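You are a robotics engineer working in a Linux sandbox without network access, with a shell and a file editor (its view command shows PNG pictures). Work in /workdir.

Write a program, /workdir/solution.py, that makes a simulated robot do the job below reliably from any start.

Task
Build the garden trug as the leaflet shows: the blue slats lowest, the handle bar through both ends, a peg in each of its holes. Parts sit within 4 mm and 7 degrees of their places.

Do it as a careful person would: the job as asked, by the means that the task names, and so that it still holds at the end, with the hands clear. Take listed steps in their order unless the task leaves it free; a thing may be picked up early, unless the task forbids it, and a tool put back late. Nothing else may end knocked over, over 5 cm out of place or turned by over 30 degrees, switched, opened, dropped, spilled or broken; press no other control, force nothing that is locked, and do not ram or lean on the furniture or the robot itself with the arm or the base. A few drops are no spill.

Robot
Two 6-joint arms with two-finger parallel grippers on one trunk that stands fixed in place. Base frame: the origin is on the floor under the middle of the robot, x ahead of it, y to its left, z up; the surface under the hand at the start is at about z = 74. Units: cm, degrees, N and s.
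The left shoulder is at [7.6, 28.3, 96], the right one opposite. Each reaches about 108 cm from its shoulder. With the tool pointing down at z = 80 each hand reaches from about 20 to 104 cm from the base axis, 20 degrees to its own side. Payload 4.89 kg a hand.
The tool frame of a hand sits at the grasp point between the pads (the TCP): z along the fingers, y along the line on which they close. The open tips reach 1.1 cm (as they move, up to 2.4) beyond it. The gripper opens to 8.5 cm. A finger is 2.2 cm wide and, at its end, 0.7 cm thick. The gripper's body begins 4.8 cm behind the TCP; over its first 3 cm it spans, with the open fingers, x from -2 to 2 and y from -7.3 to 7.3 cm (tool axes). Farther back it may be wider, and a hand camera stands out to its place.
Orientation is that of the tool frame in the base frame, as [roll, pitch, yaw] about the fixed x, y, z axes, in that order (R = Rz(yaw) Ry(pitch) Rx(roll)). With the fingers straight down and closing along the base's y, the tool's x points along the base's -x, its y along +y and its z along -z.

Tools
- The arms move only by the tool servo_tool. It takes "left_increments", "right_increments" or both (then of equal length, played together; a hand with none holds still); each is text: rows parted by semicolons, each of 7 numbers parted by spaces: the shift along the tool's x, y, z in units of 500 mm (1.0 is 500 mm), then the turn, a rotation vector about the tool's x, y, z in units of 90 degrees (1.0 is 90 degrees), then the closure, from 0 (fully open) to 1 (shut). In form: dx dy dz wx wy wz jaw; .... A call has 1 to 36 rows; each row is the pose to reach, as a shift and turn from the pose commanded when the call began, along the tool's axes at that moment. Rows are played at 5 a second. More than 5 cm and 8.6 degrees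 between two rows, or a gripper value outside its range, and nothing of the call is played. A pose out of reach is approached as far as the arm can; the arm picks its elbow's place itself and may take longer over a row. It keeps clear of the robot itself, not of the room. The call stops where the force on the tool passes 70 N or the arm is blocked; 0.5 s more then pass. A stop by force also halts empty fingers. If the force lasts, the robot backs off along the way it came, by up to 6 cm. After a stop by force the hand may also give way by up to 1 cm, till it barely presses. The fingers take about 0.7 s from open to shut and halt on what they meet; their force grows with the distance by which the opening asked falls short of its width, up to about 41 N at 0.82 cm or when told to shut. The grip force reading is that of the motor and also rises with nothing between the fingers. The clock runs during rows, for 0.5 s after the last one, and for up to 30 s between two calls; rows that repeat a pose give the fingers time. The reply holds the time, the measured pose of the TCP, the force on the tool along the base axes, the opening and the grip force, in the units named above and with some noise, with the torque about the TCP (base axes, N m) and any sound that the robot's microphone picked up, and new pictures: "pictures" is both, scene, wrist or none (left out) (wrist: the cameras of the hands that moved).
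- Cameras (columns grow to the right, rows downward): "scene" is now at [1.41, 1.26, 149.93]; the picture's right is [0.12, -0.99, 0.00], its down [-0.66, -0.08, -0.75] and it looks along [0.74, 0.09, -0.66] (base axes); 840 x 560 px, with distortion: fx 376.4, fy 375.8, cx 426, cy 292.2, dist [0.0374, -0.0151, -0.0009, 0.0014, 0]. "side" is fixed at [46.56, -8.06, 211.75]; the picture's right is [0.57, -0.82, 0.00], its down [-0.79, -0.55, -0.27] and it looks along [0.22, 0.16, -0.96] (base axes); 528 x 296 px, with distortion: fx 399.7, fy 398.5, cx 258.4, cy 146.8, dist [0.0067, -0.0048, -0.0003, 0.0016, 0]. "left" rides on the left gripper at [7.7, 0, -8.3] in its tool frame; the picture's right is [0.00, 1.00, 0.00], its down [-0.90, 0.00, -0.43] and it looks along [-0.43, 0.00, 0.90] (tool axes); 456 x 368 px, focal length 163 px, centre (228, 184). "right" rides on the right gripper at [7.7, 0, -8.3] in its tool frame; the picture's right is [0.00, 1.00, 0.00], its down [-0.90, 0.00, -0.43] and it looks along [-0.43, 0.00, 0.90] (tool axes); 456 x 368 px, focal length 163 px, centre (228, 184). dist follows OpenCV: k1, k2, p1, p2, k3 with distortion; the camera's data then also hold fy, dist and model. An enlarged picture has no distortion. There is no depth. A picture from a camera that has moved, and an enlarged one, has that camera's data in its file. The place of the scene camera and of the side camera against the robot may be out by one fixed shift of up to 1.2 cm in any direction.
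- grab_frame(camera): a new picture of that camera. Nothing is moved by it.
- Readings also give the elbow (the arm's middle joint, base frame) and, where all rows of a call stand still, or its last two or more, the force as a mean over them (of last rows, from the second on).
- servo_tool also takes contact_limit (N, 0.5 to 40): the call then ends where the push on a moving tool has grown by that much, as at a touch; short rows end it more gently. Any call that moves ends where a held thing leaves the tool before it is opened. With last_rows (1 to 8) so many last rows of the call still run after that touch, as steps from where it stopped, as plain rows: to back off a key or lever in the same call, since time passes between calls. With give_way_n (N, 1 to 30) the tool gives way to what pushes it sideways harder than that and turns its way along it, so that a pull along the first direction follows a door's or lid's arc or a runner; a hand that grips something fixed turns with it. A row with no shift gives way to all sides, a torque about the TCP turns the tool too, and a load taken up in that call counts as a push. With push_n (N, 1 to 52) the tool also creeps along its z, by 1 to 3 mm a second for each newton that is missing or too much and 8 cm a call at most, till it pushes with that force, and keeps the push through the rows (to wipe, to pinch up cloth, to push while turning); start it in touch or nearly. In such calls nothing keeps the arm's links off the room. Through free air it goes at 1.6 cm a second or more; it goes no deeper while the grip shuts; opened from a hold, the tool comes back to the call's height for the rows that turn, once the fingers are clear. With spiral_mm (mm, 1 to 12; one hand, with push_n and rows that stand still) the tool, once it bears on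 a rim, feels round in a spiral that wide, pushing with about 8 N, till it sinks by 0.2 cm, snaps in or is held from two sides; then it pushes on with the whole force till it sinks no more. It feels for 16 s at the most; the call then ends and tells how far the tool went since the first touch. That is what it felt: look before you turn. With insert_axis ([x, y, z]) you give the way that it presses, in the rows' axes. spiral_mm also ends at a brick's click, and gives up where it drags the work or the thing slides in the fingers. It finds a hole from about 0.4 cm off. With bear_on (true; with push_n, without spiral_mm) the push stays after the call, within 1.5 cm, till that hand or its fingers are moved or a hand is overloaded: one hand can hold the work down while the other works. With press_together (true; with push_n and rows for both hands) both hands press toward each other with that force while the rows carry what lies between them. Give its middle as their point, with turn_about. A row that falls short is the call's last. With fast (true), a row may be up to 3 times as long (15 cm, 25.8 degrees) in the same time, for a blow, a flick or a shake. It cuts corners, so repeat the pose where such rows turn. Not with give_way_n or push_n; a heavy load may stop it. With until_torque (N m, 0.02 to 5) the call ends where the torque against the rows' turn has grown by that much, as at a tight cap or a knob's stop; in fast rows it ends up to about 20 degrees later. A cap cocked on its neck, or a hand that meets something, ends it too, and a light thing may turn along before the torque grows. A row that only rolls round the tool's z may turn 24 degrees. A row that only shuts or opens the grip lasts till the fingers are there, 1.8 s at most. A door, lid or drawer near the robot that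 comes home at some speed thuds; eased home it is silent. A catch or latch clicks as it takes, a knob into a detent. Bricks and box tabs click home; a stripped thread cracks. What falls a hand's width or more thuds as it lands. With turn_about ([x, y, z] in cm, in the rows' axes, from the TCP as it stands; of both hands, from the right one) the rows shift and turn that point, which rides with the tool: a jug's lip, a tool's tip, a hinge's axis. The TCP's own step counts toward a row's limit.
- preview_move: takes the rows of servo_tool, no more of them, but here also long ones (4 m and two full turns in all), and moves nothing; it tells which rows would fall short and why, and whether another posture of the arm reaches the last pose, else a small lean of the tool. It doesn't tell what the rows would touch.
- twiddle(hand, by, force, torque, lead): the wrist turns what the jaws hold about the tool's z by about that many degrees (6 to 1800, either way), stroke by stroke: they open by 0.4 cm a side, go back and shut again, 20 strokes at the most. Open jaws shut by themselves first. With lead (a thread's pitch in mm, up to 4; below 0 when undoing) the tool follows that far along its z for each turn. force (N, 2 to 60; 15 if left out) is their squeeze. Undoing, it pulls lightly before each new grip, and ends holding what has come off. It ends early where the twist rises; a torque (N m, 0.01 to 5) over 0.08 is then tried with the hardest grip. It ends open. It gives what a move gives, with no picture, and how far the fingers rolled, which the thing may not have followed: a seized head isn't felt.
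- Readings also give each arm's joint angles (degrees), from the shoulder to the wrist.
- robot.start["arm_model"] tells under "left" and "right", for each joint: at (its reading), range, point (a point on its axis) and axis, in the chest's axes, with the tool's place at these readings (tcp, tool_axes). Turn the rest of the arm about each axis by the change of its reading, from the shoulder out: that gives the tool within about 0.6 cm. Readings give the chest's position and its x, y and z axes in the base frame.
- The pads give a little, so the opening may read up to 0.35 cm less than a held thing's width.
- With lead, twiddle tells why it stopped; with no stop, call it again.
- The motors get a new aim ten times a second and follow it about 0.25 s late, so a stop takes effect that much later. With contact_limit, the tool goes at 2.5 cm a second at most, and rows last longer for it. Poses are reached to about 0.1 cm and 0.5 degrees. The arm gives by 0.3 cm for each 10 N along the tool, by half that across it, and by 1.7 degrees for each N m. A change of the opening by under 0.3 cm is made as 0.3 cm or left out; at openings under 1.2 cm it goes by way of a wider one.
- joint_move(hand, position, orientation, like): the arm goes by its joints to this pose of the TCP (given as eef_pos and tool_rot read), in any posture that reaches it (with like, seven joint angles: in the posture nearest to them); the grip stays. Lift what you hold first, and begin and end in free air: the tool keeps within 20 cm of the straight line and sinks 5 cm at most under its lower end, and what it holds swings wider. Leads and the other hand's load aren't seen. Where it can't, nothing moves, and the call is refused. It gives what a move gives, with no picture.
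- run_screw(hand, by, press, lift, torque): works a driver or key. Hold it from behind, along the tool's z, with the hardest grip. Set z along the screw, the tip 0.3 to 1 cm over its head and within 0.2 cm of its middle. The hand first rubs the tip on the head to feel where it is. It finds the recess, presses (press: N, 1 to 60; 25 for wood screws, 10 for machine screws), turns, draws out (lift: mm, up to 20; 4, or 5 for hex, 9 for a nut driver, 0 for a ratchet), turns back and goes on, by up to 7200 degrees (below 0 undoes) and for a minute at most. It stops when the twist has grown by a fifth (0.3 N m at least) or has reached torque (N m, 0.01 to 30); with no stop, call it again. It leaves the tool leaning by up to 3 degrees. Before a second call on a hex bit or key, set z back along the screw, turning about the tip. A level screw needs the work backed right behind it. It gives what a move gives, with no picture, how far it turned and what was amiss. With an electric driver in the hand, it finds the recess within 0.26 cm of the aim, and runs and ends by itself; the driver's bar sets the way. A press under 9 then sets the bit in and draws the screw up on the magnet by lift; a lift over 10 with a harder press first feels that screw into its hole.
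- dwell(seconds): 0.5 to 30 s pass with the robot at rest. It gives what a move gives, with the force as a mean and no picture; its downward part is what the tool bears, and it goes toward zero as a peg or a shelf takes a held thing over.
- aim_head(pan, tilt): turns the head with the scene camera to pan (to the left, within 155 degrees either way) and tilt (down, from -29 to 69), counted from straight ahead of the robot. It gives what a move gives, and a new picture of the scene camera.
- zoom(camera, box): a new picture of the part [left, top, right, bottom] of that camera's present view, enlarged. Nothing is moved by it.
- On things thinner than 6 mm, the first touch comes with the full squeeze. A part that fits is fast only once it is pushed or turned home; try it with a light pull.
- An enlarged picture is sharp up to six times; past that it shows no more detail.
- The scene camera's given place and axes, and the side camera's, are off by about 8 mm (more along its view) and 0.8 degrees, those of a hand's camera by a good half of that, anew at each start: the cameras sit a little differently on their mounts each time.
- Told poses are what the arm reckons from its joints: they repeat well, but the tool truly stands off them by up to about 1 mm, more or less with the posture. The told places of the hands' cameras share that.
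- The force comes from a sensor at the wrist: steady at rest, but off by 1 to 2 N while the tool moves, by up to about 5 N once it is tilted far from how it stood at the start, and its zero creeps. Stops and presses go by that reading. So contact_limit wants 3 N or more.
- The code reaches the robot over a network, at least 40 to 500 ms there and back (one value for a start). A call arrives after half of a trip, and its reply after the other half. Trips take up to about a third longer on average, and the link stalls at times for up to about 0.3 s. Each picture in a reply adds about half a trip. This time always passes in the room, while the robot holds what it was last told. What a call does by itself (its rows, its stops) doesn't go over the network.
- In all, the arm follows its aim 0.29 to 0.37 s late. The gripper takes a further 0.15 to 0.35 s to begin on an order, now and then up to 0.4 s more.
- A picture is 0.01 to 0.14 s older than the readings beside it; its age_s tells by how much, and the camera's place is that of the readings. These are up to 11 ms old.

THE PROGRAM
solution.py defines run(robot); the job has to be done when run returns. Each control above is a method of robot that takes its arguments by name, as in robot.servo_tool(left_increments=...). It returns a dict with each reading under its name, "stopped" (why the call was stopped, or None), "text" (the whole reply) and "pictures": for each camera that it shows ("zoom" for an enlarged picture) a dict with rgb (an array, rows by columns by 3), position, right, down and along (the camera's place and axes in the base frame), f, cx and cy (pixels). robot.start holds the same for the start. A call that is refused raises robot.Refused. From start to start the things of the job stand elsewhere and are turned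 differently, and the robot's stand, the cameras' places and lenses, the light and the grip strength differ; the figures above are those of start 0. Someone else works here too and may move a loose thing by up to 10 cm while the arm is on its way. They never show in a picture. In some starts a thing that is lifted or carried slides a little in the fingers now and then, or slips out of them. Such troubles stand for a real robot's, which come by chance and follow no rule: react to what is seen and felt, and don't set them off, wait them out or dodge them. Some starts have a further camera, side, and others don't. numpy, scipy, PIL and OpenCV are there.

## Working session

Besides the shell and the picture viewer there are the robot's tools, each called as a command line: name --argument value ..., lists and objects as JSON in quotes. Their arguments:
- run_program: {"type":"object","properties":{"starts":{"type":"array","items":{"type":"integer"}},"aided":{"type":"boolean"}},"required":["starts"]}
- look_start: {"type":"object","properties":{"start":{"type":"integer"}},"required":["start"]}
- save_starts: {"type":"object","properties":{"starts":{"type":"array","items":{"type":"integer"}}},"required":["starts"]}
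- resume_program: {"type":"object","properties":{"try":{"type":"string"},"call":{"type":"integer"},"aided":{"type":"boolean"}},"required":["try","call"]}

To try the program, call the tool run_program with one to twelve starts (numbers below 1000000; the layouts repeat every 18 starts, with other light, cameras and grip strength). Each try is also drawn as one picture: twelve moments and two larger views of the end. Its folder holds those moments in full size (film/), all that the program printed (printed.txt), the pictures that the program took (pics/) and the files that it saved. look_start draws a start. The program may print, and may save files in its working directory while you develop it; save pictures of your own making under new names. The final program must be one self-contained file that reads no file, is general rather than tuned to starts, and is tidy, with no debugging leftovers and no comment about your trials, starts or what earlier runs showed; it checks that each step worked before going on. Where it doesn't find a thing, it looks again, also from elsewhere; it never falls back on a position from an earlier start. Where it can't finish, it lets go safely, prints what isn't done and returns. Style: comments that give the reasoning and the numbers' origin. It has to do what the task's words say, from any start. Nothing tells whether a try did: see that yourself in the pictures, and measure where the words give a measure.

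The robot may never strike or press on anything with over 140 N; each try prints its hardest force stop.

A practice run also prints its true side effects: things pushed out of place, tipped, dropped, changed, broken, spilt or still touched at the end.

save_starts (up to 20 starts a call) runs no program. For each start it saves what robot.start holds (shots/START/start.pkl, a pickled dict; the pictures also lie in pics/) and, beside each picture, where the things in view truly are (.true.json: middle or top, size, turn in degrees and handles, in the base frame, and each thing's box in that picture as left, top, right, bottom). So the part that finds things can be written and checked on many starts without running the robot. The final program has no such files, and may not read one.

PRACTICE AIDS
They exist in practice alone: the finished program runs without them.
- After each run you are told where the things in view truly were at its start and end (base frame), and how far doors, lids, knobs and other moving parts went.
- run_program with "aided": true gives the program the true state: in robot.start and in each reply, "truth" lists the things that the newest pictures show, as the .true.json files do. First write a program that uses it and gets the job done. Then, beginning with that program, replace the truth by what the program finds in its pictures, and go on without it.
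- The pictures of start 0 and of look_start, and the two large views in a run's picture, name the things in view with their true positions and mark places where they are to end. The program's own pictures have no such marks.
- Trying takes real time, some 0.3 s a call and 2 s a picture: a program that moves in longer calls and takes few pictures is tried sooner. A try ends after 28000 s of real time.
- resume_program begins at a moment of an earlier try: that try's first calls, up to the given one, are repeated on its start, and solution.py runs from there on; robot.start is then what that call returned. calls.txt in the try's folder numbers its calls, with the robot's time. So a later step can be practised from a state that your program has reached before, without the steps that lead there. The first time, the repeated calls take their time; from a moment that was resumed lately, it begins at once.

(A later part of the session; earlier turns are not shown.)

```bash
cd /workdir && cat src/c_vision.py
```

```text
# --------------------------------------------------------------------------------------------
# Seeing
# --------------------------------------------------------------------------------------------

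# The stretch of table that the arms can work on: x from, x to, y from, y to.
AREA = (42.0, 125.0, -50.0, 72.0)
# How far a pose may be off, as shifts and turns: for a thing that stands square on the table,
# and for one that may lie any way.
RESTING = (2.0, 2.0, 0.04, 0.05, 0.05, 10.0)
FREE = (1.0, 1.0, 1.0, 10.0, 10.0, 10.0)


class Camera:
    """What is learnt about a camera: how it sits on its mount, and how it renders the table."""

    def __init__(self, name):
        self.name, self.error, self.tint = name, np.eye(4), None


class Shot:
    """A camera at one place, with the parts of the robot that may stand in its way."""

    def __init__(self, camera, told, stances, own=()):
        self.camera, self.told = camera, told
        self.solids = [*own, *(solid for stance in stances for solid in stance.hand)]
        # The caps of the joints stand out of the links' model by up to 1.5 cm.
        self.links = [(a, b, radius + 1.5) for stance in stances for a, b, radius in stance.links]
        self.error = np.eye(4)

    @property
    def pose(self):
        return self.told @ self.camera.error @ self.error

    def hides(self, points, things=()):
        eye, hidden = self.pose[:3, 3], np.zeros(len(points), bool)
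        for thing in (*self.solids, *things):
            hidden |= thing.hides(points, eye)
        for a, b, radius in self.links:
            beads = np.linspace(a, b, int(norm(b - a) / 3) + 2)
            hidden |= line_distance(beads[:, None], points, eye).min(0) < radius
        return hidden


class View:
    """One picture, free of distortion."""

    def __init__(self, shot, picture):
        self.shot, self.picture = shot, picture
        # The told centre counts from a pixel's corner, array indices from its middle.
        self.f, self.centre = picture["f"], np.array([picture["cx"], picture["cy"]]) - 0.5
        self.size = np.array(picture["rgb"].shape[1::-1])
        self.masks = None

    def rgb(self):
        return self.picture["rgb"].astype(np.float32)

    def project(self, points):
        local = put(inv(self.shot.pose), points)
        depth = local[..., 2]
        return self.centre + self.f * local[..., :2] / np.maximum(depth, 0.5)[..., None], depth

    def contains(self, pixels, depth, border=5):
        return (depth > 2) & ((pixels > border) & (pixels < self.size - 1 - border)).all(-1)

    def shows(self, points, things=()):
        return self.contains(*self.project(points)) & ~self.shot.hides(points, things)

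    def on_plane(self, pixels, height):
        """Where the rays through the pixels meet a level plane (nan if they do not)."""
        T = self.shot.pose
        rays = np.c_[(pixels - self.centre) / self.f, np.ones(len(pixels))] @ T[:3, :3].T
        return T[:3, 3] + rays * ((height - T[2, 3]) / np.where(rays[:, 2] < -0.05, rays[:, 2],
                                                                np.nan))[:, None]

    def chroma(self):
        """Log ratios of red and of blue to green, which shading leaves alone, and the green."""
        red, green, blue = np.moveaxis(cv2.GaussianBlur(self.rgb, (0, 0), 0.8) + 3, 2, 0)
        return np.log(red / green), np.log(blue / green), green

    def learn_tint(self, table):
        """Take the commonest colour of the work area as the table's."""
        pixels = np.mgrid[0:self.size[0]:4, 0:self.size[1]:4].reshape(2, -1).T
        points = self.on_plane(pixels, table)
        keep = in_area(points, 10)
        pixels = pixels[keep][~self.shot.hides(points[keep])]
        values = np.stack(self.chroma(), -1)[pixels[:, 1], pixels[:, 0]]
        # The green paint is less red than anything else that covers much of the picture.
        values = values[(values[:, 0] < np.percentile(values[:, 0], 65)) & (values[:, 2] > 40)]
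        tint = np.median(values, axis=0)
        for _ in range(3):
            tint = np.median(values[norm(values[:, :2] - tint[:2]) < 0.1], axis=0)
        self.shot.camera.tint = tint

    def mask(self, colour):
        """Which pixels have that colour. Colours count from the table's: that takes out the
        camera's cast. The limits lie midway between the clusters that the materials form."""
        if self.masks is None:
            red, blue, light = self.chroma()
            tint = self.shot.camera.tint
            red, blue = red - tint[0], blue - tint[1]
            table = np.hypot(red, blue) < 0.07
            light = light / (np.median(light[table]) if table.mean() > 0.1 else tint[2])
            masks = {"table": table & (light > 0.4), "red": red >= 0.6,
                     "wood": (red > 0.14) & (red < 0.6) & (red - blue > 0.12) & (light > 0.2),
                     "blue": (blue - red > 0.16) & (blue > 0.13) & (light > 0.25),
                     "white": (abs(red - blue) < 0.13) & (red + blue > 0.13) & (light > 1.05)}
            masks["parts"] = masks["wood"] | masks["blue"] | masks["red"]
            self.masks = {name: m.astype(np.float32) for name, m in masks.items()}
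            # The leaflet's drawings and whatever stands before it leave gaps in its white.
            for patch in cv2.findContours(masks["white"].astype(np.uint8), cv2.RETR_EXTERNAL,
                                          cv2.CHAIN_APPROX_SIMPLE)[0]:
                cv2.fillConvexPoly(self.masks["white"], cv2.convexHull(patch), 1.0)
        return self.masks[colour]

    def table_top(self, height):
        """The table as a slab: the hull of the largest patch of its colour."""
        paint = cv2.morphologyEx(self.mask("table"), cv2.MORPH_OPEN, np.ones((3, 3)))
        paint = cv2.morphologyEx(paint, cv2.MORPH_CLOSE, np.ones((7, 7))).astype(np.uint8)
        patch = max(cv2.findContours(paint, cv2.RETR_EXTERNAL, cv2.CHAIN_APPROX_SIMPLE)[0],
                    key=cv2.contourArea)
        corners = self.on_plane(cv2.approxPolyDP(cv2.convexHull(patch), 4, True)[:, 0], height)
        corners[:, 2] = 0
        return Thing("table", Shape([np.vstack([corners, corners - 3 * UP])], step=10),
                     shift(z=height))

    def cover(self, things, robot=False):
        """Which pixels the things, and if asked the robot, take up."""
        image = np.zeros(self.size[::-1], np.uint8)
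        blobs = [put(thing.pose, piece) for thing in (*things, *(self.shot.solids if robot else ()))
                 for piece in thing.shape.pieces]
        ball = unit(box((-1, 0, 1), (-1, 0, 1), (-1, 0, 1)))
        for a, b, radius in self.shot.links if robot else ():
            beads = np.linspace(a, b, 5)
            blobs += [np.vstack([p + radius * ball, q + radius * ball])
                      for p, q in zip(beads, beads[1:])]
        for blob in blobs:
            depth = self.project(blob)[1] - 1
            if (ahead := depth > 0).any():
                # What reaches behind the camera is cut off 1 cm before it.
                share = (depth[ahead, None] / (depth[ahead, None] - depth[~ahead]))[..., None]
                cuts = blob[ahead, None] * (1 - share) + blob[~ahead] * share
                pixels = self.project(np.vstack([blob[ahead], *cuts]))[0]
                cv2.fillConvexPoly(image, cv2.convexHull(pixels.astype(np.int32)), 1)
        return cv2.dilate(image, np.ones((3, 3))) > 0

    def evidence(self, colour, known, table):
        """1 where the colour shows unexplained, -1 where it does not, and 0 where that tells
        nothing: something known may be in the way, or wall and floor are the background."""
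        # The leaflet stands behind everything else.
        image = np.where(self.cover([t for t in known if t.shape is not LEAFLET]), 0.0, -1.0)
        same = self.cover([thing for thing in known if colour in (thing.shape.colour, "parts")])
        image[(self.mask(colour) > 0) & ~same] = 1.0
        image[self.cover((), robot=True) & ((image < 0) | (colour == "blue"))] = 0.0
        if colour != "white":
            image[(image > 0) & ~self.cover([table])] = 0.0
        return soft(image)

    def read(self, image, points):
        """The values of a softened image at the points; 0 outside the picture."""
        pixels = np.clip(self.project(points)[0] + 1.5, 0, self.size + 1).astype(int)
        return image[pixels[..., 1], pixels[..., 0]]


def soft(image):
    """The image blurred by a pixel, within a border of zeros."""
    return np.pad(cv2.GaussianBlur(image.astype(np.float32), (0, 0), 1.0), 1)


def in_area(points, margin=0.0):
    return ((points[..., 0] > AREA[0] + margin) & (points[..., 0] < AREA[1] - margin)
            & (points[..., 1] > AREA[2] + margin) & (points[..., 1] < AREA[3] - margin))


class Search:
    """Finds a shape by its colour: inside its outline the colour shows, just outside it not."""

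    def __init__(self, shape, views, known, table, above=-10.0):
        self.shape, self.views, self.known, self.table = shape, views, known, table
        self.evidence = [view.evidence(shape.colour, known, table) for view in views]
        # What is less than `above` over the table is left out: a rack may hide it.
        self.lowest = table.pose[2, 3] + above

    def scores(self, poses):
        """From -1 to 1 for each of the poses, which have to be near one another."""
        total, weight = np.zeros(len(poses)), 1e-9
        centre = poses[len(poses) // 2]
        for view, evidence in zip(self.views, self.evidence):
            *flanks, weights = self.shape.flanks(put(inv(centre), view.shot.pose[:3, 3]))
            weights = weights * (put(centre, flanks[0])[:, 2] > self.lowest)
            if not weights.any():
                continue
            weights /= weights.sum()
            inner, outer = (view.read(evidence, flank @ poses[:, :3, :3].swapaxes(1, 2)
                                      + poses[:, None, :3, 3]) for flank in flanks)
            total += np.minimum(inner, (inner - outer) / 2) @ weights
            weight += max(view.contains(*view.project(put(centre, flanks[0]))) @ weights, 0.25)
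        return total / weight

    def lack(self, T):
        """The share of the shape's outline at which nothing hides it, and yet what lies behind it
        shows: the table, or a known thing of another colour."""
        missing, shown, whole = 0.0, 0.0, 1e-9
        for view in self.views:
            inner, _, weights = self.shape.flanks(put(inv(T), view.shot.pose[:3, 3]))
            points, colour = put(T, inner), view.mask(self.shape.colour)
            behind = np.maximum(view.mask("table"), view.mask("parts") * view.cover(self.known))
            whole += weights.sum()
            # A point counts only if it would also show with the poses 2.5 mm off.
            for nudge in 0.25 * np.vstack([np.eye(3), -np.eye(3)]):
                weights = weights * view.shows(points + nudge, self.known)
            missing += weights @ (view.read(soft(behind > colour), points) > 0.7)
            shown += weights.sum()
        return missing / max(shown, whole / 10)

    def clouds(self, spot, half=24.0, pitch=0.4):
        """The clouds of points round the spot that could belong to the shape, the largest
        first: its colour shows there from at least two places, and is missing from hardly any."""
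        grid = np.mgrid[-half:half:pitch, -half:half:pitch, pitch / 2:WALL_TOP + 4:pitch]
        points = grid.reshape(3, -1).T + (*spot[:2], self.table.pose[2, 3])
        votes = np.zeros(len(points))
        for view, evidence in zip(self.views, self.evidence):
            seen = view.read(evidence, points)
            votes += (seen > 0.3) - 3.0 * (seen < -0.3)
        solid = votes >= 2
        for thing in self.known:
            # The leaflet's drawings have the colours of the parts.
            solid[solid] = thing.distance(points[solid]) > (1.0 if thing.shape is LEAFLET else 0)
        labels = label(solid.reshape(grid.shape[1:]), np.ones((3, 3, 3)))[0].ravel()
        sizes = np.bincount(labels[solid], votes[solid], 1)
        return [points[labels == k] for k in np.argsort(-sizes)[:3] if sizes[k] > 30]

    def poses_in(self, cloud):
        """(score, pose) for the shape laid along a cloud of points, the best first."""
        middle = cloud.mean(0)
        axis = np.linalg.eigh(np.cov(cloud.T))[1][:, 2]
        if self.shape is PEG:
            level = [(np.cos(angle), np.sin(angle), 0) for angle in np.arange(8) * np.pi / 4]
            starts = [shift(*middle) @ swing(UP, np.array(head)) @ shift(z=-0.8)
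                      for head in (axis, -axis, UP, (1e-3, 0, -1), *level)]
            spread = (0.4, 0.4, 0.5, 12, 12, 0)
        else:
            # If a stretch of it is hidden, either end of the cloud may be an end of the part.
            low, high = np.percentile((cloud - middle) @ axis, (1, 99))
            slides = {round(low + self.shape.half[0]), round(high - self.shape.half[0])}
            along = shift(*middle) @ spanned(axis, np.cross(UP, axis) + 1e-6)
            starts = [along @ shift(slide) @ turn("x", roll)
                      for slide in slides for roll in range(0, 180, 30)]
            spread = (1.2, 0.5, 0.5, 10, 3, 3)
        return sorted((self.climb(start, spread, start) for start in starts),
                      key=lambda entry: -entry[0])

    def climb(self, start, spread, handle=None, rounds=6, count=160):
        """The best (score, pose) near start, by shrinking clouds of trials. The spread counts
        about the handle: if none is given, about the shape's middle along the base axes."""
        if handle is None:
            handle = shift(*put(start, self.shape.middle))
        random, spread = np.random.default_rng(0), np.array(spread, float)

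        def poses(sixes):
            moves = np.tile(np.eye(4), (len(sixes), 1, 1))
            moves[:, :3, :3] = Rotation.from_rotvec(sixes[:, 3:], degrees=True).as_matrix()
            moves[:, :3, 3] = sixes[:, :3]
            return handle @ moves @ inv(handle) @ start

        best = np.zeros(6)
        for _ in range(rounds):
            trials = best + random.normal(size=(count, 6)) * spread
            trials[count // 2] = best
            elite = trials[np.argsort(-self.scores(poses(trials)))[:max(6, count // 40)]]
            options = np.array([elite.mean(0), elite[0]])
            best = options[np.argmax(self.scores(poses(options)) + (0.02, 0))]
            spread = 0.35 * spread + 0.55 * elite.std(0)
        return self.scores(poses(best[None]))[0], poses(best[None])[0]

    def sweep(self, height, headings, area=AREA, keep=4):
        """The best few (score, pose) for the shape upright, with its origin at that height over
        the table, anywhere in the area."""
        pitch = self.shape.grain
        grid = np.mgrid[area[0]:area[1]:pitch, area[2]:area[3]:pitch].reshape(2, -1).T
        grid = np.c_[grid, np.zeros(len(grid))]
        grid = grid[self.table.distance(grid + self.table.middle * UP) < -1]
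        # The middle of the shape's first piece has to show its colour somewhere.
        rest, key = raised(self.table.pose, height), self.shape.pieces[0].mean(0)
        key[2] = max(key[2], self.lowest + 0.8 - rest[2, 3])
        grid[:, 2] = put(rest, key)[2]
        seen = np.array([view.read(evidence, grid)
                         for view, evidence in zip(self.views, self.evidence)])
        seeds = grid[(seen.max(0) > 0.3) & (seen.mean(0) > -0.2)]
        for leaflet in (thing for thing in self.known if thing.shape is LEAFLET):
            seeds = seeds[~leaflet.hides(seeds, self.views[0].shot.pose[:3, 3])]
        cells, found = np.floor(seeds[:, 0] / 25) * 100 + np.floor(seeds[:, 1] / 20), []
        for cell, yaw in itertools.product(np.unique(cells), headings):
            turned = turn("z", yaw) @ rest
            poses = np.tile(turned, (np.sum(cells == cell), 1, 1))
            poses[:, :2, 3] += (seeds[cells == cell] - put(turned, key))[:, :2]
            scores = self.scores(poses)
            found.append((scores.max(), poses[scores.argmax()]))
        found.sort(key=lambda entry: -entry[0])
        picks = []
        for _, T in found:
            if len(picks) < keep and all(differ(self.shape, T, P) > 3 * pitch for P in picks):
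                picks.append(T)
        turning = np.degrees(0.6 * pitch / self.shape.radius)
        climbed = [self.climb(T, (pitch, pitch, 0, 0, 0, turning), None, 4, 80) for T in picks]
        return sorted(climbed, key=lambda entry: -entry[0])


def nearest_twin(shape, T, target):
    """Of the poses that look the same as T, the one that is turned least from the target."""
    if shape is PEG:
        across = put(inv(T), T[:3, 3] + target[:3, 0])
        return T @ turn("z", np.degrees(np.arctan2(across[1], across[0])))
    return max((T @ twin for twin in shape.turns), key=lambda P: np.sum(P[:3, :3] * target[:3, :3]))


def differ(shape, A, B):
    """How far any corner of the shape lies apart between two poses."""
    return norm(put(nearest_twin(shape, A, B), shape.corners) - put(B, shape.corners)).max()


def find_edges(view, thing, others, reach):
    """Look across each visible edge of the thing, within reach (cm), for a step in colour.

    Returns how many edge points show and, for those with a step: the point in the thing's
    frame, the step's pixel, the edge's normal in the picture and the scatter to expect.
    """
    shape, eye = thing.shape, put(inv(thing.pose), view.shot.pose[:3, 3])
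    # Inner edges lie close together and look alike: they are only of use in the fine stages.
    index = shape.edges_seen(eye, inner=reach < 0.25)
    outward = shape.face_a[index] + shape.face_b[index]
    shown = view.shows(put(thing.pose, shape.points[index] + 0.03 * outward), others)
    index, outward = index[shown], outward[shown]
    points = shape.points[index]
    pixels, depth = view.project(put(thing.pose, points))
    along = view.project(put(thing.pose, points + 0.01 * shape.along[index]))[0] - pixels
    # An edge seen end on has no direction in the picture.
    keep = norm(along) > 0.003 * view.f / depth
    index, outward, points, pixels, depth, along = (
        a[keep] for a in (index, outward, points, pixels, depth, unit(along)))
    if len(index) < 3:
        return 0, None
    normal = np.c_[-along[:, 1], along[:, 0]]
    pointing = dot(view.project(put(thing.pose, points + 0.01 * outward))[0] - pixels, normal)
    normal[pointing < 0] *= -1
    scale = view.f / depth
    radius = np.clip(reach * scale, 1.6, 40)[:, None]
    offsets = np.arange(-2 * int(radius.max()) - 8, 2 * int(radius.max()) + 9) / 2

    def profile(image, sideways=0):
        spots = (pixels + sideways * along)[:, None] + normal[:, None] * offsets[:, None]
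        return cv2.remap(image, spots.astype(np.float32), None, cv2.INTER_LINEAR,
                         borderMode=cv2.BORDER_REPLICATE)

    colours = np.mean([profile(view.rgb, sideways) for sideways in (-2, -1, 0, 1, 2)], axis=0)
    slope = 2 * norm(gaussian_filter1d(colours, 1.6, axis=1, order=1))
    peak = (slope >= np.roll(slope, 1, 1)) & (slope > np.roll(slope, -1, 1)) & (slope > 4)
    # On an outline, favour the step at which the thing's own colour ends.
    own = profile(view.mask(shape.colour))
    ending = np.roll(own, 4, 1) - np.roll(own, -4, 1)
    sight = eye - points
    outline = dot(sight, shape.face_a[index]) * dot(sight, shape.face_b[index]) < 0
    merit = (np.sqrt(slope) * peak * (abs(offsets) <= radius) * np.exp(-(offsets / radius) ** 2)
             * np.where(outline[:, None], 2.5 ** ending, 1))
    rows = np.flatnonzero(merit.max(1) > 0)
    best = merit.argmax(1)[rows]
    a, b, c = (slope[rows, best + k] for k in (-1, 0, 1))
    found = offsets[best] + 0.25 * (a - c) / np.minimum(a - 2 * b + c, -1e-6)
    # Half a pixel of noise, and 0.25 mm by which the sawn edges stray from the model.
    return len(index), (points[rows], pixels[rows] + normal[rows] * found[:, None], normal[rows],
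                        np.hypot(0.5, 0.025 * scale[rows]))


class Unknown:
    """A pose that a fit may change: an attribute of its owner, with a doubt about each of its
    six freedoms. These are taken about the handle, a frame that rides with the pose."""

    def __init__(self, owner, attribute, doubt, handle=None, expected=None):
        self.owner, self.attribute, self.doubt = owner, attribute, np.array(doubt, float)
        self.handle = np.eye(4) if handle is None else inv(self.value) @ handle
        self.expected = (self.value if expected is None else expected) @ self.handle

    @property
    def value(self):
        return getattr(self.owner, self.attribute)

    def offset(self):
        return between(self.expected, self.value @ self.handle)

    def change(self, six):
        moved = self.value @ self.handle @ twist(six) @ inv(self.handle)
        setattr(self.owner, self.attribute, rigid(moved))


def loose(thing, doubt=RESTING, handle=None):
    """The thing's pose as an unknown; without a handle, about its middle along the base axes."""
    return Unknown(thing, "pose", doubt, shift(*thing.middle) if handle is None else handle)


def fit(views, things, unknowns, others, reaches=(0.5, 0.3, 0.18, 0.1)):
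    """Change the unknowns (poses of things, errors of cameras and shots) until the things'
    edges lie on those in the views: robust Gauss-Newton steps, with a shrinking search.

    Returns for each thing the share of its visible edge points that found their edge.
    """
    slots = {id(u.owner): (u, slice(6 * k, 6 * k + 6)) for k, u in enumerate(unknowns)}
    prior = np.concatenate([u.doubt for u in unknowns]) ** -2
    for reach in reaches:
        shown, matches = {thing: 0 for thing in things}, []
        for view, thing in itertools.product(views, things):
            rest = [other for other in dict.fromkeys((*things, *others)) if other is not thing]
            count, match = find_edges(view, thing, rest, reach)
            shown[thing] += count
            if match:
                matches.append((view, thing, *match))
        for _ in range(3):
            curvature = np.diag(prior)
            gradient = prior * np.concatenate([u.offset() for u in unknowns])
            hits = {thing: 0 for thing in things}
            for view, thing, points, pixels, normal, scatter in matches:
                world, T = put(thing.pose, points), view.shot.pose
                seen, depth = view.project(world)
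                error = dot(seen - pixels, normal) / scatter
                hits[thing] += np.sum(abs(error) < 2)
                # How the error grows as a point moves, in base axes.
                pull = (np.c_[view.f * normal, -dot(seen - view.centre, normal)] @ T[:3, :3].T
                        / (depth * scatter)[:, None])
                jacobian = np.zeros((len(error), len(prior)))
                for owner, frame, sign in ((thing, thing.pose, 1), (view.shot, T, -1),
                                           (view.shot.camera, T @ inv(view.shot.error), -1)):
                    if id(owner) in slots:
                        unknown, slot = slots[id(owner)]
                        H = frame @ unknown.handle
                        local = pull @ H[:3, :3]
                        jacobian[:, slot] = sign * np.c_[
                            local, np.radians(np.cross(put(inv(H), world), local))]
                # Neighbours on an edge err together: about six count as one measurement.
                weight = 1 / (1 + (error / max(1.0, 10 * reach)) ** 2) / 6
                curvature += jacobian.T @ (jacobian * weight[:, None])
                gradient += jacobian.T @ (weight * error)
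            step = -np.linalg.solve(curvature, gradient)
            for unknown, slot in slots.values():
                unknown.change(step[slot])
    return {thing: hits[thing] / max(shown[thing], 10) for thing in things}
```

```bash
cd /workdir && cat src/d_arms.py src/e_room.py
```

```text
# --------------------------------------------------------------------------------------------
# Moving and taking pictures
# --------------------------------------------------------------------------------------------

class Dropped(Trouble):
    """The fingers have shut on nothing where they held a thing."""

    def __init__(self, arm, thing):
        super().__init__(f"the {thing.name} slipped out of the {arm.name} hand")
        self.arm, self.thing = arm, thing


class Arm:
    """One arm: its latest readings, the pose last commanded (its aim), and the thing in its
    hand (its load) with its pose there (the grip)."""

    def __init__(self, robot, name):
        # At rest the hand hides nothing of the table from the head's camera.
        self.name, self.rest = name, shift(45, 48 if name == "left" else -48, 108) @ DOWN
        self.linkage, self.camera = Linkage(robot.start, name), Camera(name)
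        self.jaw, self.load, self.grip, self.width = 0.0, None, None, None
        self.note(robot.start)
        self.aim = self.pose

    def note(self, reply):
        axes = Rotation.from_euler("xyz", reply[self.name + "_tool_rot"], degrees=True)
        self.pose = pose(axes.as_matrix(), reply[self.name + "_eef_pos"])
        self.opening = reply[self.name + "_width"]
        self.force = np.array(reply[self.name + "_wrist_force"])
        if self.load:
            self.load.pose = self.pose @ self.grip

    def hold(self, thing):
        """Count the thing as held, where it is now believed to be."""
        self.load, self.grip, self.width = thing, rigid(inv(self.pose) @ thing.pose), self.opening

    def stance(self, T):
        return Stance(self.linkage, T, self.opening, self.load, self.grip)

    def bare(self, T=None):
        """The arm without its load, which counts among the things of the room."""
        return Stance(self.linkage, self.pose if T is None else T, self.opening)

    @property
    def pads(self):
        """The middle of the pads' last 2 cm, about which a held part can swing."""
        return self.pose @ shift(z=fingertip(self.opening) - 1)


class Rig:
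    """The robot's controls, in poses and views."""

    def __init__(self, robot):
        self.robot = robot
        self.arms = [Arm(robot, name) for name in HANDS]
        self.head, self.head_picture = Camera("scene"), robot.start["pictures"]["scene"]
        self.shots = {}

    def other(self, arm):
        return self.arms[arm is self.arms[0]]

    def note(self, reply):
        self.shots = {}
        for arm in self.arms:
            arm.note(reply)
        return reply

    def play(self, arm, poses, **options):
        """Send the poses as rows. Returns why the robot stopped, if it did."""
        for first in range(0, len(poses), 36):
            batch = poses[first:first + 36]
            rows = [np.r_[between(arm.aim, T) / (50, 50, 50, 90, 90, 90), arm.jaw] for T in batch]
            text = ";".join(" ".join(f"{value:.7f}" for value in row) for row in rows)
            try:
                reply = self.robot.servo_tool(**{arm.name + "_increments": text}, **options)
            except self.robot.Refused as refusal:
                raise Trouble(f"a move of the {arm.name} arm was refused: {refusal}")
            self.note(reply)
            # The arm takes up its aim in steps of 0.1 cm and 0.5 degrees. If it is farther off
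            # than that explains, it was stopped or fell short, and rows count from where it is.
            distance, angle = apart(batch[-1], arm.pose)
            arm.aim = rigid(batch[-1]) if distance < 0.13 and angle < 0.5 else arm.pose
            for each in self.arms:
                if each.load and each.opening < each.width - 0.5:
                    load, each.load = each.load, None
                    raise Dropped(each, load)
            if reply["stopped"]:
                return reply["stopped"]
        return None

    def move(self, arm, path, pace=3.0, **options):
        """Go through the poses of the path at pace cm a row, easing out of and into each."""
        poses = []
        for A, B in zip([arm.aim, *path], path):
            fine = arm.linkage.glide(A, B, pace / 4, min(8.0, 3 * pace) / 4)
            picks = [k for k in range(1, len(fine) + 1)
                     if k % 4 == 0 or k in (1, len(fine) - 3, len(fine) - 1, len(fine))]
            poses += [fine[k - 1] for k in picks]
        return self.play(arm, poses + poses[-1:], **options)

    def set_opening(self, arm, opening):
        """The opening falls evenly with the closure; 0 gives the hardest grip."""
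        arm.jaw = float(np.clip(1 - opening / FULL_OPENING, 0, 1))
        self.play(arm, [arm.aim] * 3)

    def aim_head(self, target):
        x, y, z = target - self.head_picture["position"]
        reply = self.robot.aim_head(pan=float(np.degrees(np.arctan2(y, x))),
                                    tilt=float(np.degrees(np.arctan2(-z, np.hypot(x, y)))))
        self.head_picture = self.note(reply)["pictures"]["scene"]

    def blank(self, arm=None, T=None, stances=None):
        """The view that a hand's camera (None: the head's) would have, without taking it."""
        stances = stances or [each.bare() for each in self.arms if each is not arm]
        if arm is None:
            return View(Shot(self.head, told_pose(self.head_picture), stances), self.head_picture)
        T = arm.pose if T is None else T
        fingers = Thing("gripper", Gripper.at(arm.opening).shape, T)
        return View(Shot(arm.camera, T @ MOUNT, stances, [fingers]),
                    self.robot.start["pictures"][arm.name])

    def look(self, arm, points, margin=1.5):
        """A picture from a hand's camera (None: the head's), enlarged round the points."""
        whole = self.blank(arm)
        pixels, depth = whole.project(points)
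        border = margin * whole.f / np.maximum(depth, 5)[:, None]
        low = np.clip((pixels - border).min(0), 0, whole.size)
        high = np.clip((pixels + border).max(0), 0, whole.size)
        # Keep the picture's proportions; past six times there is no more detail.
        half = whole.size * np.clip(((high - low) / whole.size).max(), 1 / 6, 1) / 2
        middle = np.clip((low + high) / 2, half, whole.size - half)
        corners = [round(float(v)) for v in (*(middle - half), *(middle + half))]
        picture = self.robot.zoom(camera=whole.shot.camera.name, box=corners)["pictures"]["zoom"]
        if arm not in self.shots:
            # A picture's axes are told more finely than the tool's. A hand camera's place is
            # taken from the TCP, so that what it measures is in the terms that the arm moves in.
            told = told_pose(picture)
            if arm is not None:
                told = pose((told @ inv(MOUNT))[:3, :3], arm.pose[:3, 3]) @ MOUNT
            whole.shot.told = told
            self.shots[arm] = whole.shot
        return View(self.shots[arm], picture)


def told_pose(picture):
    axes = Rotation.from_matrix(np.c_[picture["right"], picture["down"], picture["along"]])
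    return pose(axes.as_matrix(), picture["position"])


# --------------------------------------------------------------------------------------------
# Keeping clear
# --------------------------------------------------------------------------------------------

# With less spare reach than this the elbow is so straight that the arm no longer follows well.
LEAST_SPARE = 0.6
# The hand's model, which is a little too large, is planned to pass things at this distance.
LEAST_GAP = 0.15


class Room:
    """The things on the table, and the poses and ways by which the arms keep clear of them."""

    def __init__(self, rig):
        self.rig, self.table, self.things = rig, None, []

    @property
    def level(self):
        return self.table.pose[2, 3]

    def besides(self, *things):
        return [thing for thing in self.things if thing not in things]

    def above_table(self, points):
        """Which of the points have the table under them, 1 cm or more from its edge."""
        return self.table.distance(points * (1, 1, 0) + self.table.middle * UP) < -1

    def gap(self, arm, stance, others, most=2.0, without=None):
        """The least clearance of a stance, up to most. The links' model is rough and they have
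        to keep 1 cm more; the other arm, in each of its stances, has to keep 2.5 cm more."""
        solids = stance.hand + stance.load
        corners = np.vstack([solid.corners for solid in solids])
        if self.table:
            # The table's height is known better than any other measure. A wall may stand at
            # its left edge; on the right, the arms stay within 20 cm of their base at y = -42.
            edges = self.table.corners[:, 1]
            reach = np.vstack([stance.balls, np.c_[corners, np.zeros(len(corners))]])
            most = min(most, corners[:, 2].min() - self.level + 0.5,
                       (stance.balls[:, 2] - stance.balls[:, 3]).min(initial=999) - self.level - 1,
                       max(edges.max() - 2, 62) - (reach[:, 1] + reach[:, 3]).max(),
                       (reach[:, 1] - reach[:, 3]).min() - min(edges.min(), -62))
        for thing in self.things:
            if thing not in (arm.load, without) and most > -1:
                most = stance.links_gap(thing, most + 1) - 1
                for solid in solids:
                    most = solid.gap(thing, most)
        for other in others:
            if most > 0:
                most = stance.gap(other, most + 2.5) - 2.5
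        return most

    def strain(self, arm, poses, opening, others=(), without=None, slack=0.0):
        """How awkward the poses are for the empty hand: 0 with room all round, inf if barred."""
        spare = min(arm.linkage.spare(T) for T in poses)
        if spare < LEAST_SPARE - slack:
            return np.inf
        gap = 1.0
        for T in poses:
            gap = self.gap(arm, Stance(arm.linkage, T, opening), others, gap, without)
            if gap < LEAST_GAP - slack:
                return np.inf
        return 0.5 * max(0.0, 4 - spare) + 5 * (1 - gap) ** 2

    def route(self, arm, goal, margin=1.5):
        """The cheapest clear path to the goal over a net of stops, or None.

        Stops and legs are tested only when the cheapest path so far uses them.
        """
        start, others = arm.aim, [self.rig.other(arm).bare()]
        ends = [(T[:3, 3], self.gap(arm, arm.stance(T), others, margin)) for T in (start, goal)]

        def clear(T):
            # Near its ends the path may be as tight as they are.
            need = min([margin] + [gap - 0.15 + 0.15 * max(0.0, norm(T[:3, 3] - place) - 4)
                                   for place, gap in ends])
            return (arm.linkage.spare(T) > 0.3
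                    and self.gap(arm, arm.stance(T), others, margin) >= need - 1e-6)

        stops = np.array([start, goal, *self.stops(arm, start, goal)])
        costs, passed, places = self.leg_costs(arm, stops), {0, 1}, stops[:, :3, 3]
        for _ in range(500 if ends[1][1] > 0 else 0):
            before = dijkstra(costs, indices=0, return_predecessors=True)[1]
            if before[1] < 0:
                break
            path = [1]
            while path[0]:
                path.insert(0, before[path[0]])
            for item in (*path, *zip(path, path[1:])):
                if item in passed:
                    continue
                leg = isinstance(item, tuple)
                poses = arm.linkage.glide(*stops[list(item)], 1.5, 5) if leg else [stops[item]]
                # Testing every third pose first finds a snag sooner.
                poses = poses[2::3] + poses[::3] + poses[1::3]
                snag = next(itertools.filterfalse(clear, poses), None)
                if snag is not None:
                    costs[item if leg else (slice(None), item)] = 0
                    # Other legs that pass there are likely to be barred too: they are tried later.
                    costs[line_distance(snag[:3, 3], places[:, None], places) < 2.5] *= 1.15
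                    break
                passed.add(item)
            else:
                return list(stops[path[1:]])
        return None

    def stops(self, arm, start, goal):
        """Poses to pass through: over, between and beside the ends, and nearer to the arm's
        base, because the higher the hand, the shorter its reach."""
        glide = arm.linkage.glide(start, goal, 5, 5)
        halfway, low = glide[len(glide) // 2], min(start[2, 3], goal[2, 3])
        heights = {round(z, 1) for z in (start[2, 3], goal[2, 3], *(low + np.arange(4, 33, 7)))}
        for T, attitudes in ((start, (start, halfway)), (halfway, (start, halfway, goal)),
                             (goal, (halfway, goal))):
            home = unit((arm.linkage.base - T[:3, 3])[:2])
            asides = [back * home for back in (0, 4, 11, 22)]
            if arm.load:
                asides += [(10, 0), (-10, 0), (0, 10), (0, -10)]
            for aside, z, attitude in itertools.product(asides, sorted(heights), attitudes):
                stop = pose(attitude[:3, :3], (*(T[:2, 3] + aside), z))
                if arm.linkage.spare(stop) > 0.5:
                    yield stop

    def leg_costs(self, arm, stops):
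        """What each leg between two stops costs (0: not to be used).

        An empty hand keeps above the frame's height, where nothing that someone moves can get
        in its way. A load is carried low and over the table, so that it has not far to fall,
        and not across the open trug, out of which a small part could not be fetched.
        """
        places = stops[:, :3, 3]
        cosines = (np.einsum("aij,bij->ab", stops[:, :3, :3], stops[:, :3, :3]) - 1) / 2
        lengths = norm(places[:, None] - places) + 6 * np.arccos(np.clip(cosines, -1, 1))
        weights = np.ones_like(lengths)
        if arm.load:
            places = (stops @ arm.grip)[:, :3, 3]
        for share in (0.1, 0.3, 0.5, 0.7, 0.9) if self.table else ():
            points = (places[:, None] * (1 - share) + places * share).reshape(-1, 3)
            height = points[:, 2] - self.level
            if arm.load:
                extra = height / 10 + 8 * ~self.above_table(points)
                for frame in (thing for thing in self.things if thing.shape is FRAME):
                    extra += 4 * (abs(put(inv(frame.pose), points)[:, :2]) < (11, 6)).all(1)
            else:
                extra = 2.0 * (height < WALL_TOP + 4)
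            weights += extra.reshape(lengths.shape) / 5
        return lengths * weights + 5

    def go(self, arm, goal, margin=1.5):
        """Take the hand to the goal; an idle arm that is in the way is sent aside."""
        other = self.rig.other(arm)
        path = self.route(arm, goal, margin)
        if path is None and not other.load and apart(other.pose, other.rest)[0] > 1:
            self.travel(other, self.route(other, other.rest))
            path = self.route(arm, goal, margin)
        self.travel(arm, path or self.route(arm, goal, 0.5))

    def travel(self, arm, path):
        if path is None:
            raise Trouble(f"the {arm.name} arm has no clear way")
        # A loaded hand goes at 11 cm/s, an empty one at 20.
        stopped = self.rig.move(arm, path, pace=2.2 if arm.load else 4.0)
        if stopped or apart(arm.pose, path[-1])[0] > 1:
            raise Trouble(f"the {arm.name} arm did not get through: {stopped}")

    def park(self):
        """Both hands to the side, where they hide nothing from the head's camera."""
        for arm in self.rig.arms:
            if apart(arm.pose, arm.rest)[0] > 1:
                self.go(arm, arm.rest)

    def outlook(self, arm, points, hiders, merit, others=(), margin=2.0):
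        """Take the hand to where its camera sees the points past the hiders, if it can.

        merit(direction, distance, T) rates a line of sight; the share of the points that show
        counts too. others are the stances that the other arm is going to take.
        """
        others = [*others, self.rig.other(arm).bare()]
        target = (points.min(0) + points.max(0)) / 2
        lines = []
        for distance, lean, spin in itertools.product((22, 29, 36, 45), (0, 18, 35, 50),
                                                      range(-150, 151, 30)):
            for azimuth in range(0, 360, 40) if lean else (0,):
                R = turn("z", azimuth) @ turn("y", lean) @ turn("z", spin - azimuth) @ DOWN
                # The fingers fill the lower part of the picture. What lies 6 cm off the tool's
                # axis, on the camera's side, shows above them.
                T = shift(*target) @ R @ shift(-6, 0, -MOUNT[2, 3] - distance)
                lines.append((merit(R[:3, 2], distance, T) - abs(spin) / 900, T))
        rated = []
        for worth, T in sorted(lines, key=lambda line: -line[0]):
            if len(rated) > 60 or len(rated) > 5 and worth < max(rated, key=lambda r: r[0])[0]:
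                break
            if arm.linkage.spare(T) < 2:
                continue
            stance = arm.stance(T)
            if (min(solid.corners[:, 2].min() for solid in stance.hand) > self.level + WALL_TOP + 1
                    and self.gap(arm, stance, others, margin) >= margin - 1e-6):
                shown = self.rig.blank(arm, T, others[:1]).shows(points, hiders)
                rated.append((worth - 3 * (1 - shown.mean()), T))
        for _, T in sorted(rated, key=lambda line: -line[0])[:3]:
            if path := self.route(arm, T, margin):
                self.travel(arm, path)
                return True
        return False
```

```bash
cd /workdir && cat src/f_sight.py
```

```text
# --------------------------------------------------------------------------------------------
# Finding the things
# --------------------------------------------------------------------------------------------

# How far one shot may be off once its camera is calibrated: the arm's own error is up to 1 mm.
SLACK = (0.04, 0.04, 0.04, 0.06, 0.06, 0.06)
# How far a held part may be off, in the tool's axes: flat pads let it slide and turn only in
# their plane.
HELD = (0.4, 0.04, 0.4, 0.4, 3.0, 0.3)
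# How far a part may be off that has been measured from all sides, or has been put in its seat.
STEADY = (0.2, 0.2, 0.2, 1.5, 1.5, 1.5)
SLAT_IN_RACK = RACK_FLOOR + SLAT_HALF[2]
# The table's height as the task gives it; the calibration measures it.
TABLE_LEVEL = 74.0
# A model that lies right finds nine tenths of its edge points in a picture; one that has locked
# on to the wrong edges, a board's thickness off, finds two thirds at best.
GOOD_FIT, FAIR_FIT = 0.85, 0.65


def most_lack(thing):
    """How much of a thing's colour may be missing: a peg's thin shank blurs into its background."""
    return 0.4 if thing.shape is PEG else 0.15


class Part(Thing):
    """A part of the trug. In the frame it keeps its seat, a pose against the frame. While it is
    lost it has no pose; its clue is then the last one that it had."""

    def __init__(self, name, shape):
        super().__init__(name, shape, None)
        self.seat, self.clue, self.doubt = None, None, RESTING


class Sight:
    """Keeps the room's things where the cameras show them to be."""

    def __init__(self, rig, room):
        self.rig, self.room = rig, room
        self.frame = Thing("frame", FRAME, None)
        self.leaflet = Thing("leaflet", LEAFLET, None)
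        self.block = Thing("block", BLOCK, None)
        self.parts = [Part(name, shape) for name, shape in (
            ("blue slat", BLUE_SLAT), ("blue slat", BLUE_SLAT), ("bar", BAR),
            ("plain slat", PLAIN_SLAT), ("plain slat", PLAIN_SLAT), ("peg", PEG), ("peg", PEG))]

    def search(self, thing, views, above=-10.0):
        return Search(thing.shape, views, self.room.besides(thing), self.room.table, above)

    def enter(self, thing, T):
        thing.pose = T
        self.room.things = self.room.besides(thing) + [thing]

    def forget(self, *things):
        self.room.things = self.room.besides(*things)
        for thing in things:
            thing.pose = None

    def lose(self, part):
        part.clue, part.seat = part.pose, None
        self.forget(part)

    def follow_frame(self):
        for part in self.parts:
            if part.seat is not None:
                part.pose = self.frame.pose @ part.seat

    def best_fit(self, thing, starts, views, doubt, handle=None, enough=GOOD_FIT,
                 reaches=(0.5, 0.4, 0.3, 0.18, 0.1)):
        """Fit the thing from one start after another, till one fits well enough; keep the best."""
        best = (-1.0, None)
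        for start in starts:
            thing.pose = start
            unknowns = [loose(thing, doubt, handle)]
            share = fit(views, [thing], unknowns, self.room.things, reaches)[thing]
            best = max(best, (share, thing.pose), key=lambda entry: entry[0])
            if share > enough:
                break
        thing.pose = best[1]
        return best[0]

    @staticmethod
    def slack(views):
        return [Unknown(shot, "error", SLACK, expected=np.eye(4))
                for shot in dict.fromkeys(view.shot for view in views)]

    # ---- the first look round

    def first_look(self):
        """Find everything that the head's camera shows, and calibrate the cameras on the way."""
        self.forget(self.frame, self.block, *self.parts)
        found = self.search(self.frame, [self.scan()]).sweep(0, range(0, 180, 5))
        if not found or found[0][0] < 0.35:
            raise Trouble("the frame is not to be seen")
        self.enter(self.frame, found[0][1])
        self.calibrate()
        self.scan()
        self.enter(self.frame, self.frame.pose)
        self.take_stock()

    def scan(self):
        """Start afresh with the table and the leaflet. Returns the view that shows them."""
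        rig, room = self.rig, self.room
        level = room.level if room.table else TABLE_LEVEL
        rig.aim_head(np.array([80.0, 10.0, level + 4]))
        view = rig.look(None, box((50, 110), AREA[2:], (level, level + 26)), 0)
        view.learn_tint(level)
        room.table, room.things = view.table_top(level), []
        sheet = Thing("sheet", SHEET, None)
        found = self.search(sheet, [view]).sweep(0, range(-140, -39, 5))
        if found and found[0][0] > 0.5:
            sheet.pose = found[0][1]
            fit([view], [sheet], [loose(sheet)], [], (1.0, 0.6, 0.3))
            self.enter(self.leaflet, sheet.pose)
        return view

    def calibrate(self):
        """Learn how the three cameras sit, with the frame as the gauge.

        A wrong mount makes the frame seem to move as the hand turns, so each hand looks from
        four attitudes that differ as much as its reach allows.
        """
        rig, room, frame = self.rig, self.room, self.frame
        sightings = []
        for arm in rig.arms:
            attitudes = []

            def novelty(direction, distance, T):
                spread = min((2 * np.sqrt(max(0.0, 3 - np.sum(T[:3, :3] * A))) for A in attitudes),
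                             default=-direction[2])
                slant = norm(direction[:2]) if attitudes else 0.0
                return min(spread, 2.2) + slant / 2 - abs(distance - 29) / 15

            for _ in range(4):
                if not room.outlook(arm, frame.corners, self.room.besides(frame), novelty, margin=3.0):
                    break
                attitudes.append(arm.pose[:3, :3])
                if arm.camera.tint is None:
                    rig.look(arm, frame.corners, 99).learn_tint(room.level)
                sightings.append(self.sight_frame(rig.look(arm, frame.corners, 3.0)))
            room.park()
        sightings.append(self.sight_frame(rig.look(None, frame.corners, 4.0)))
        views, first = [view for view, _ in sightings], sightings[0][1]
        frame.pose = shift(*first[:2, 3], room.level) @ turn("z", heading(first))
        for view, seen in sightings:
            view.shot.error = inv(view.shot.pose) @ frame.pose @ inv(seen) @ view.shot.pose
        cameras = dict.fromkeys(view.shot.camera for view in views)
        unknowns = [loose(frame, (3, 3, 0.4, 0.05, 0.05, 5)),
                    *(Unknown(camera, "error", (1, 1, 1, 0.8, 0.8, 0.8), expected=np.eye(4))
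                      for camera in cameras), *self.slack(views)]
        share = fit(views, [frame], unknowns, room.things, (0.18, 0.18, 0.18, 0.1))[frame]
        # If the frame was moved meanwhile, no mounts can bring the shots into agreement.
        if share < FAIR_FIT or max(norm(view.shot.error[:3, 3]) for view in views) > 0.3:
            for camera in cameras:
                camera.error = np.eye(4)
            raise Trouble("the cameras do not agree on where the frame stands")
        rig.shots = {}
        room.table.pose = shift(z=frame.pose[2, 3])

    def sight_frame(self, view):
        """The view, and where the frame seems to be in it."""
        frame, believed = self.frame, self.frame.pose
        rough = self.search(frame, [view]).climb(believed, (2, 2, 0.5, 0, 0, 3), rounds=8)[1]
        # A wall's two faces are easily mixed up, so further starts lie that far round the first.
        jolts = [np.zeros(6), *np.random.default_rng(0).normal(size=(30, 6)) * (1, 1, 1, 0, 0, 2)]
        doubt = (1, 1, 1, 0.7, 0.7, 3)
        self.best_fit(frame, (rough @ twist(jolt) for jolt in jolts), [view], doubt,
                      reaches=(1.0, 0.7, 0.5, 0.3, 0.3, 0.18))
        # So wide a search may end on shadows or on things nearby; a narrow one does not.
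        rough = shift(*frame.middle) @ turn("z", heading(frame.pose)) @ shift(*-FRAME.middle)
        share = self.best_fit(frame, (rough @ twist(0.3 * jolt) for jolt in jolts), [view], doubt,
                              enough=0.93, reaches=(0.3, 0.3, 0.18, 0.18))
        seen, frame.pose = frame.pose, believed
        if share < FAIR_FIT:
            raise Trouble("the frame is not where it was")
        return view, seen

    def overview(self):
        """Three enlarged views of the head's camera that cover the work area."""
        level, (x, y) = self.room.level, self.frame.pose[:2, 3]
        return [self.rig.look(None, box((x - 28, x + 20), (y + a, y + b), (level, level + 10)), 0)
                for a, b in ((-55, -8), (-24, 24), (8, 55))]

    def take_stock(self):
        """Find the things as they are laid out: slats in racks, the rest square on the table."""
        views = self.overview()
        self.check_frame(views)
        # The height of a thing's origin, and the step in which headings are tried.
        layouts = {PEG: (PEG_HALF, 180), BAR: (BAR_SIDE, 3), BLOCK: (0, 10)}
        for thing in (*self.parts, self.block):
            racked = thing.shape not in layouts
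            height, step = (SLAT_IN_RACK, 4) if racked else layouts[thing.shape]
            search = self.search(thing, views, RACK_TOP + 0.2 if racked else -10.0)
            rack = Thing("rack", RACK, None)
            for score, T in search.sweep(height, range(0, 180, step)):
                if score < (0.3 if thing.shape is PEG else 0.55):
                    break
                self.enter(thing, T)
                if racked:
                    self.enter(rack, raised(T, -SLAT_IN_RACK))
                # A racked slat shows so few edges that it fits well even a thickness off.
                starts = (T @ turn("z", yaw) @ shift(y=aside) for yaw in (0, -2.5, 2.5)
                          for aside in (0, -0.45, 0.45, -0.9, 0.9))
                if self.best_fit(thing, starts, views, RESTING, enough=0.96) > FAIR_FIT:
                    rack.pose = raised(thing.pose, -SLAT_IN_RACK)
                    break
                self.forget(thing, rack)

    # ---- keeping track

    def confirm(self, thing, views, doubt=RESTING):
        """Refine the pose of a thing at rest. False if it is not there, None if it is hidden."""
        believed, others = thing.pose, self.room.besides(thing)
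        probes = put(believed, thing.shape.probes)
        if max(view.shows(probes, others).mean() for view in views) < 0.3:
            return None
        share = fit(views, [thing], [loose(thing, doubt), *self.slack(views)], others)[thing]
        # A long part that was moved along itself still has most of its edges in place, but
        # one end of the model then sticks out.
        if share > FAIR_FIT and self.search(thing, views).lack(thing.pose) < most_lack(thing):
            return True
        thing.pose = believed
        return False

    def find_in_hand(self, arm, views):
        """Find a held part, which may have slid down or swung between the pads."""
        part, pads, believed = arm.load, arm.pads, arm.load.pose

        def starts():
            yield believed
            search = self.search(part, views)
            for angle in (3, 15):
                spread = (0.4, 0, 0.8, 0, angle, 0)
                yield search.climb(raised(believed, -0.5), spread, pads, rounds=7, count=400)[1]
            for drop, angle in itertools.product((0.6, 1.2, 1.8, 0), (0, -4, 4)):
                yield raised(pads @ turn("y", angle) @ inv(pads) @ believed, -drop)

        if self.best_fit(part, starts(), views, HELD, pads) < 0.5:
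            part.pose = believed
            raise Trouble(f"the {part.name} does not show in the hand")
        arm.hold(part)

    def check_frame(self, views):
        """Make sure of the frame. If it has been moved, find it again, with the parts in it."""
        frame, believed = self.frame, self.frame.pose
        if self.confirm(frame, views) is False:
            inside = [part for part in self.parts if part.seat is not None]
            whole = Shape(FRAME.pieces + [put(part.seat, piece) for part in inside
                                          for piece in part.shape.pieces], "parts", grain=1.2)
            (x, y), yaw, views = believed[:2, 3], round(heading(believed)), self.overview()
            search = Search(whole, views, self.room.besides(frame, *inside), self.room.table)
            for _, frame.pose in search.sweep(0, range(yaw - 40, yaw + 41, 5),
                                              (x - 16, x + 16, y - 16, y + 16)):
                self.follow_frame()
                if fit(views, [frame], [loose(frame)], self.room.things)[frame] > FAIR_FIT:
                    break
            else:
                frame.pose = believed
                self.follow_frame()
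                raise Trouble("the frame is not to be seen")
        self.follow_frame()
        return differ(FRAME, frame.pose, believed) < 1.0

    def review(self):
        """With the arms parked, check the frame and the parts that still lie about."""
        views = self.overview()
        self.check_frame(views)
        for part in self.parts:
            if part.pose is not None and part.seat is None and self.confirm(part, views) is False:
                self.lose(part)

    # ---- looking for what is lost

    def survey(self, spot):
        """Views of a spot from the head and from two places of each hand, all far apart."""
        rig, room = self.rig, self.room
        near, wide = (box((-half, half), (-half, half), (0, 3)) + (*spot[:2], room.level)
                      for half in (8, 18))
        views = [rig.look(None, wide)]
        gazes = [unit(near.mean(0) - views[0].shot.pose[:3, 3])]

        def novelty(direction, distance, T):
            return 2 * min(norm(direction - gaze) for gaze in gazes) - abs(distance - 29) / 20

        for arm in rig.arms:
            for _ in range(2):
                if room.outlook(arm, near, room.things, novelty, margin=3.0):
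                    views.append(rig.look(arm, wide))
                    gazes.append(arm.pose[:3, 2])
            room.park()
        return views

    def recognise(self, part, views, spot, hints):
        """Look in the views for a part in any attitude, round the spot and at the hinted poses."""
        search, best = self.search(part, views), (0.0, None)
        starts = [(T, STEADY) for T in hints]
        for cloud in search.clouds(spot):
            starts += [(T, FREE) for score, T in search.poses_in(cloud)[:4] if score > 0]
        for start, doubt in starts:
            share = self.best_fit(part, [start], views, doubt,
                                  reaches=(0.7, 0.5, 0.3, 0.3, 0.18, 0.1))
            # A part rests on something, and does not pass through anything.
            gap = min(part.gap(thing, 1.0) for thing in (self.room.table, *self.room.things))
            if gap > -0.5 and share > (FAIR_FIT if gap < 0.3 else GOOD_FIT):
                lack, score = search.lack(part.pose), search.scores(part.pose[None])[0]
                # Of two that fit about equally, a hinted pose is the likelier.
                merit = share - lack + score / 2 + 0.1 * (doubt is STEADY)
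                if lack < most_lack(part) and merit > best[0]:
                    best = (merit, part.pose)
        part.pose = None
        if best[1] is not None:
            self.enter(part, best[1])
            part.doubt = STEADY

    def hunt(self, part, hints=()):
        """Look for a lost part with all cameras: first where it was last, then behind the
        frame, which hides much from the head, then all over the table."""
        x, y = self.frame.pose[:2, 3]
        spots = [(x + a, y + b) for a, b in ((9, 0), (5, -28), (5, 28), (-16, -14), (-16, 18))]
        if part.clue is not None:
            spots, hints = [part.clue[:2, 3], *spots], [part.clue, *hints]
        for spot in spots:
            self.recognise(part, self.survey(spot), spot, hints)
            if part.pose is not None:
                break
        part.clue = None
```

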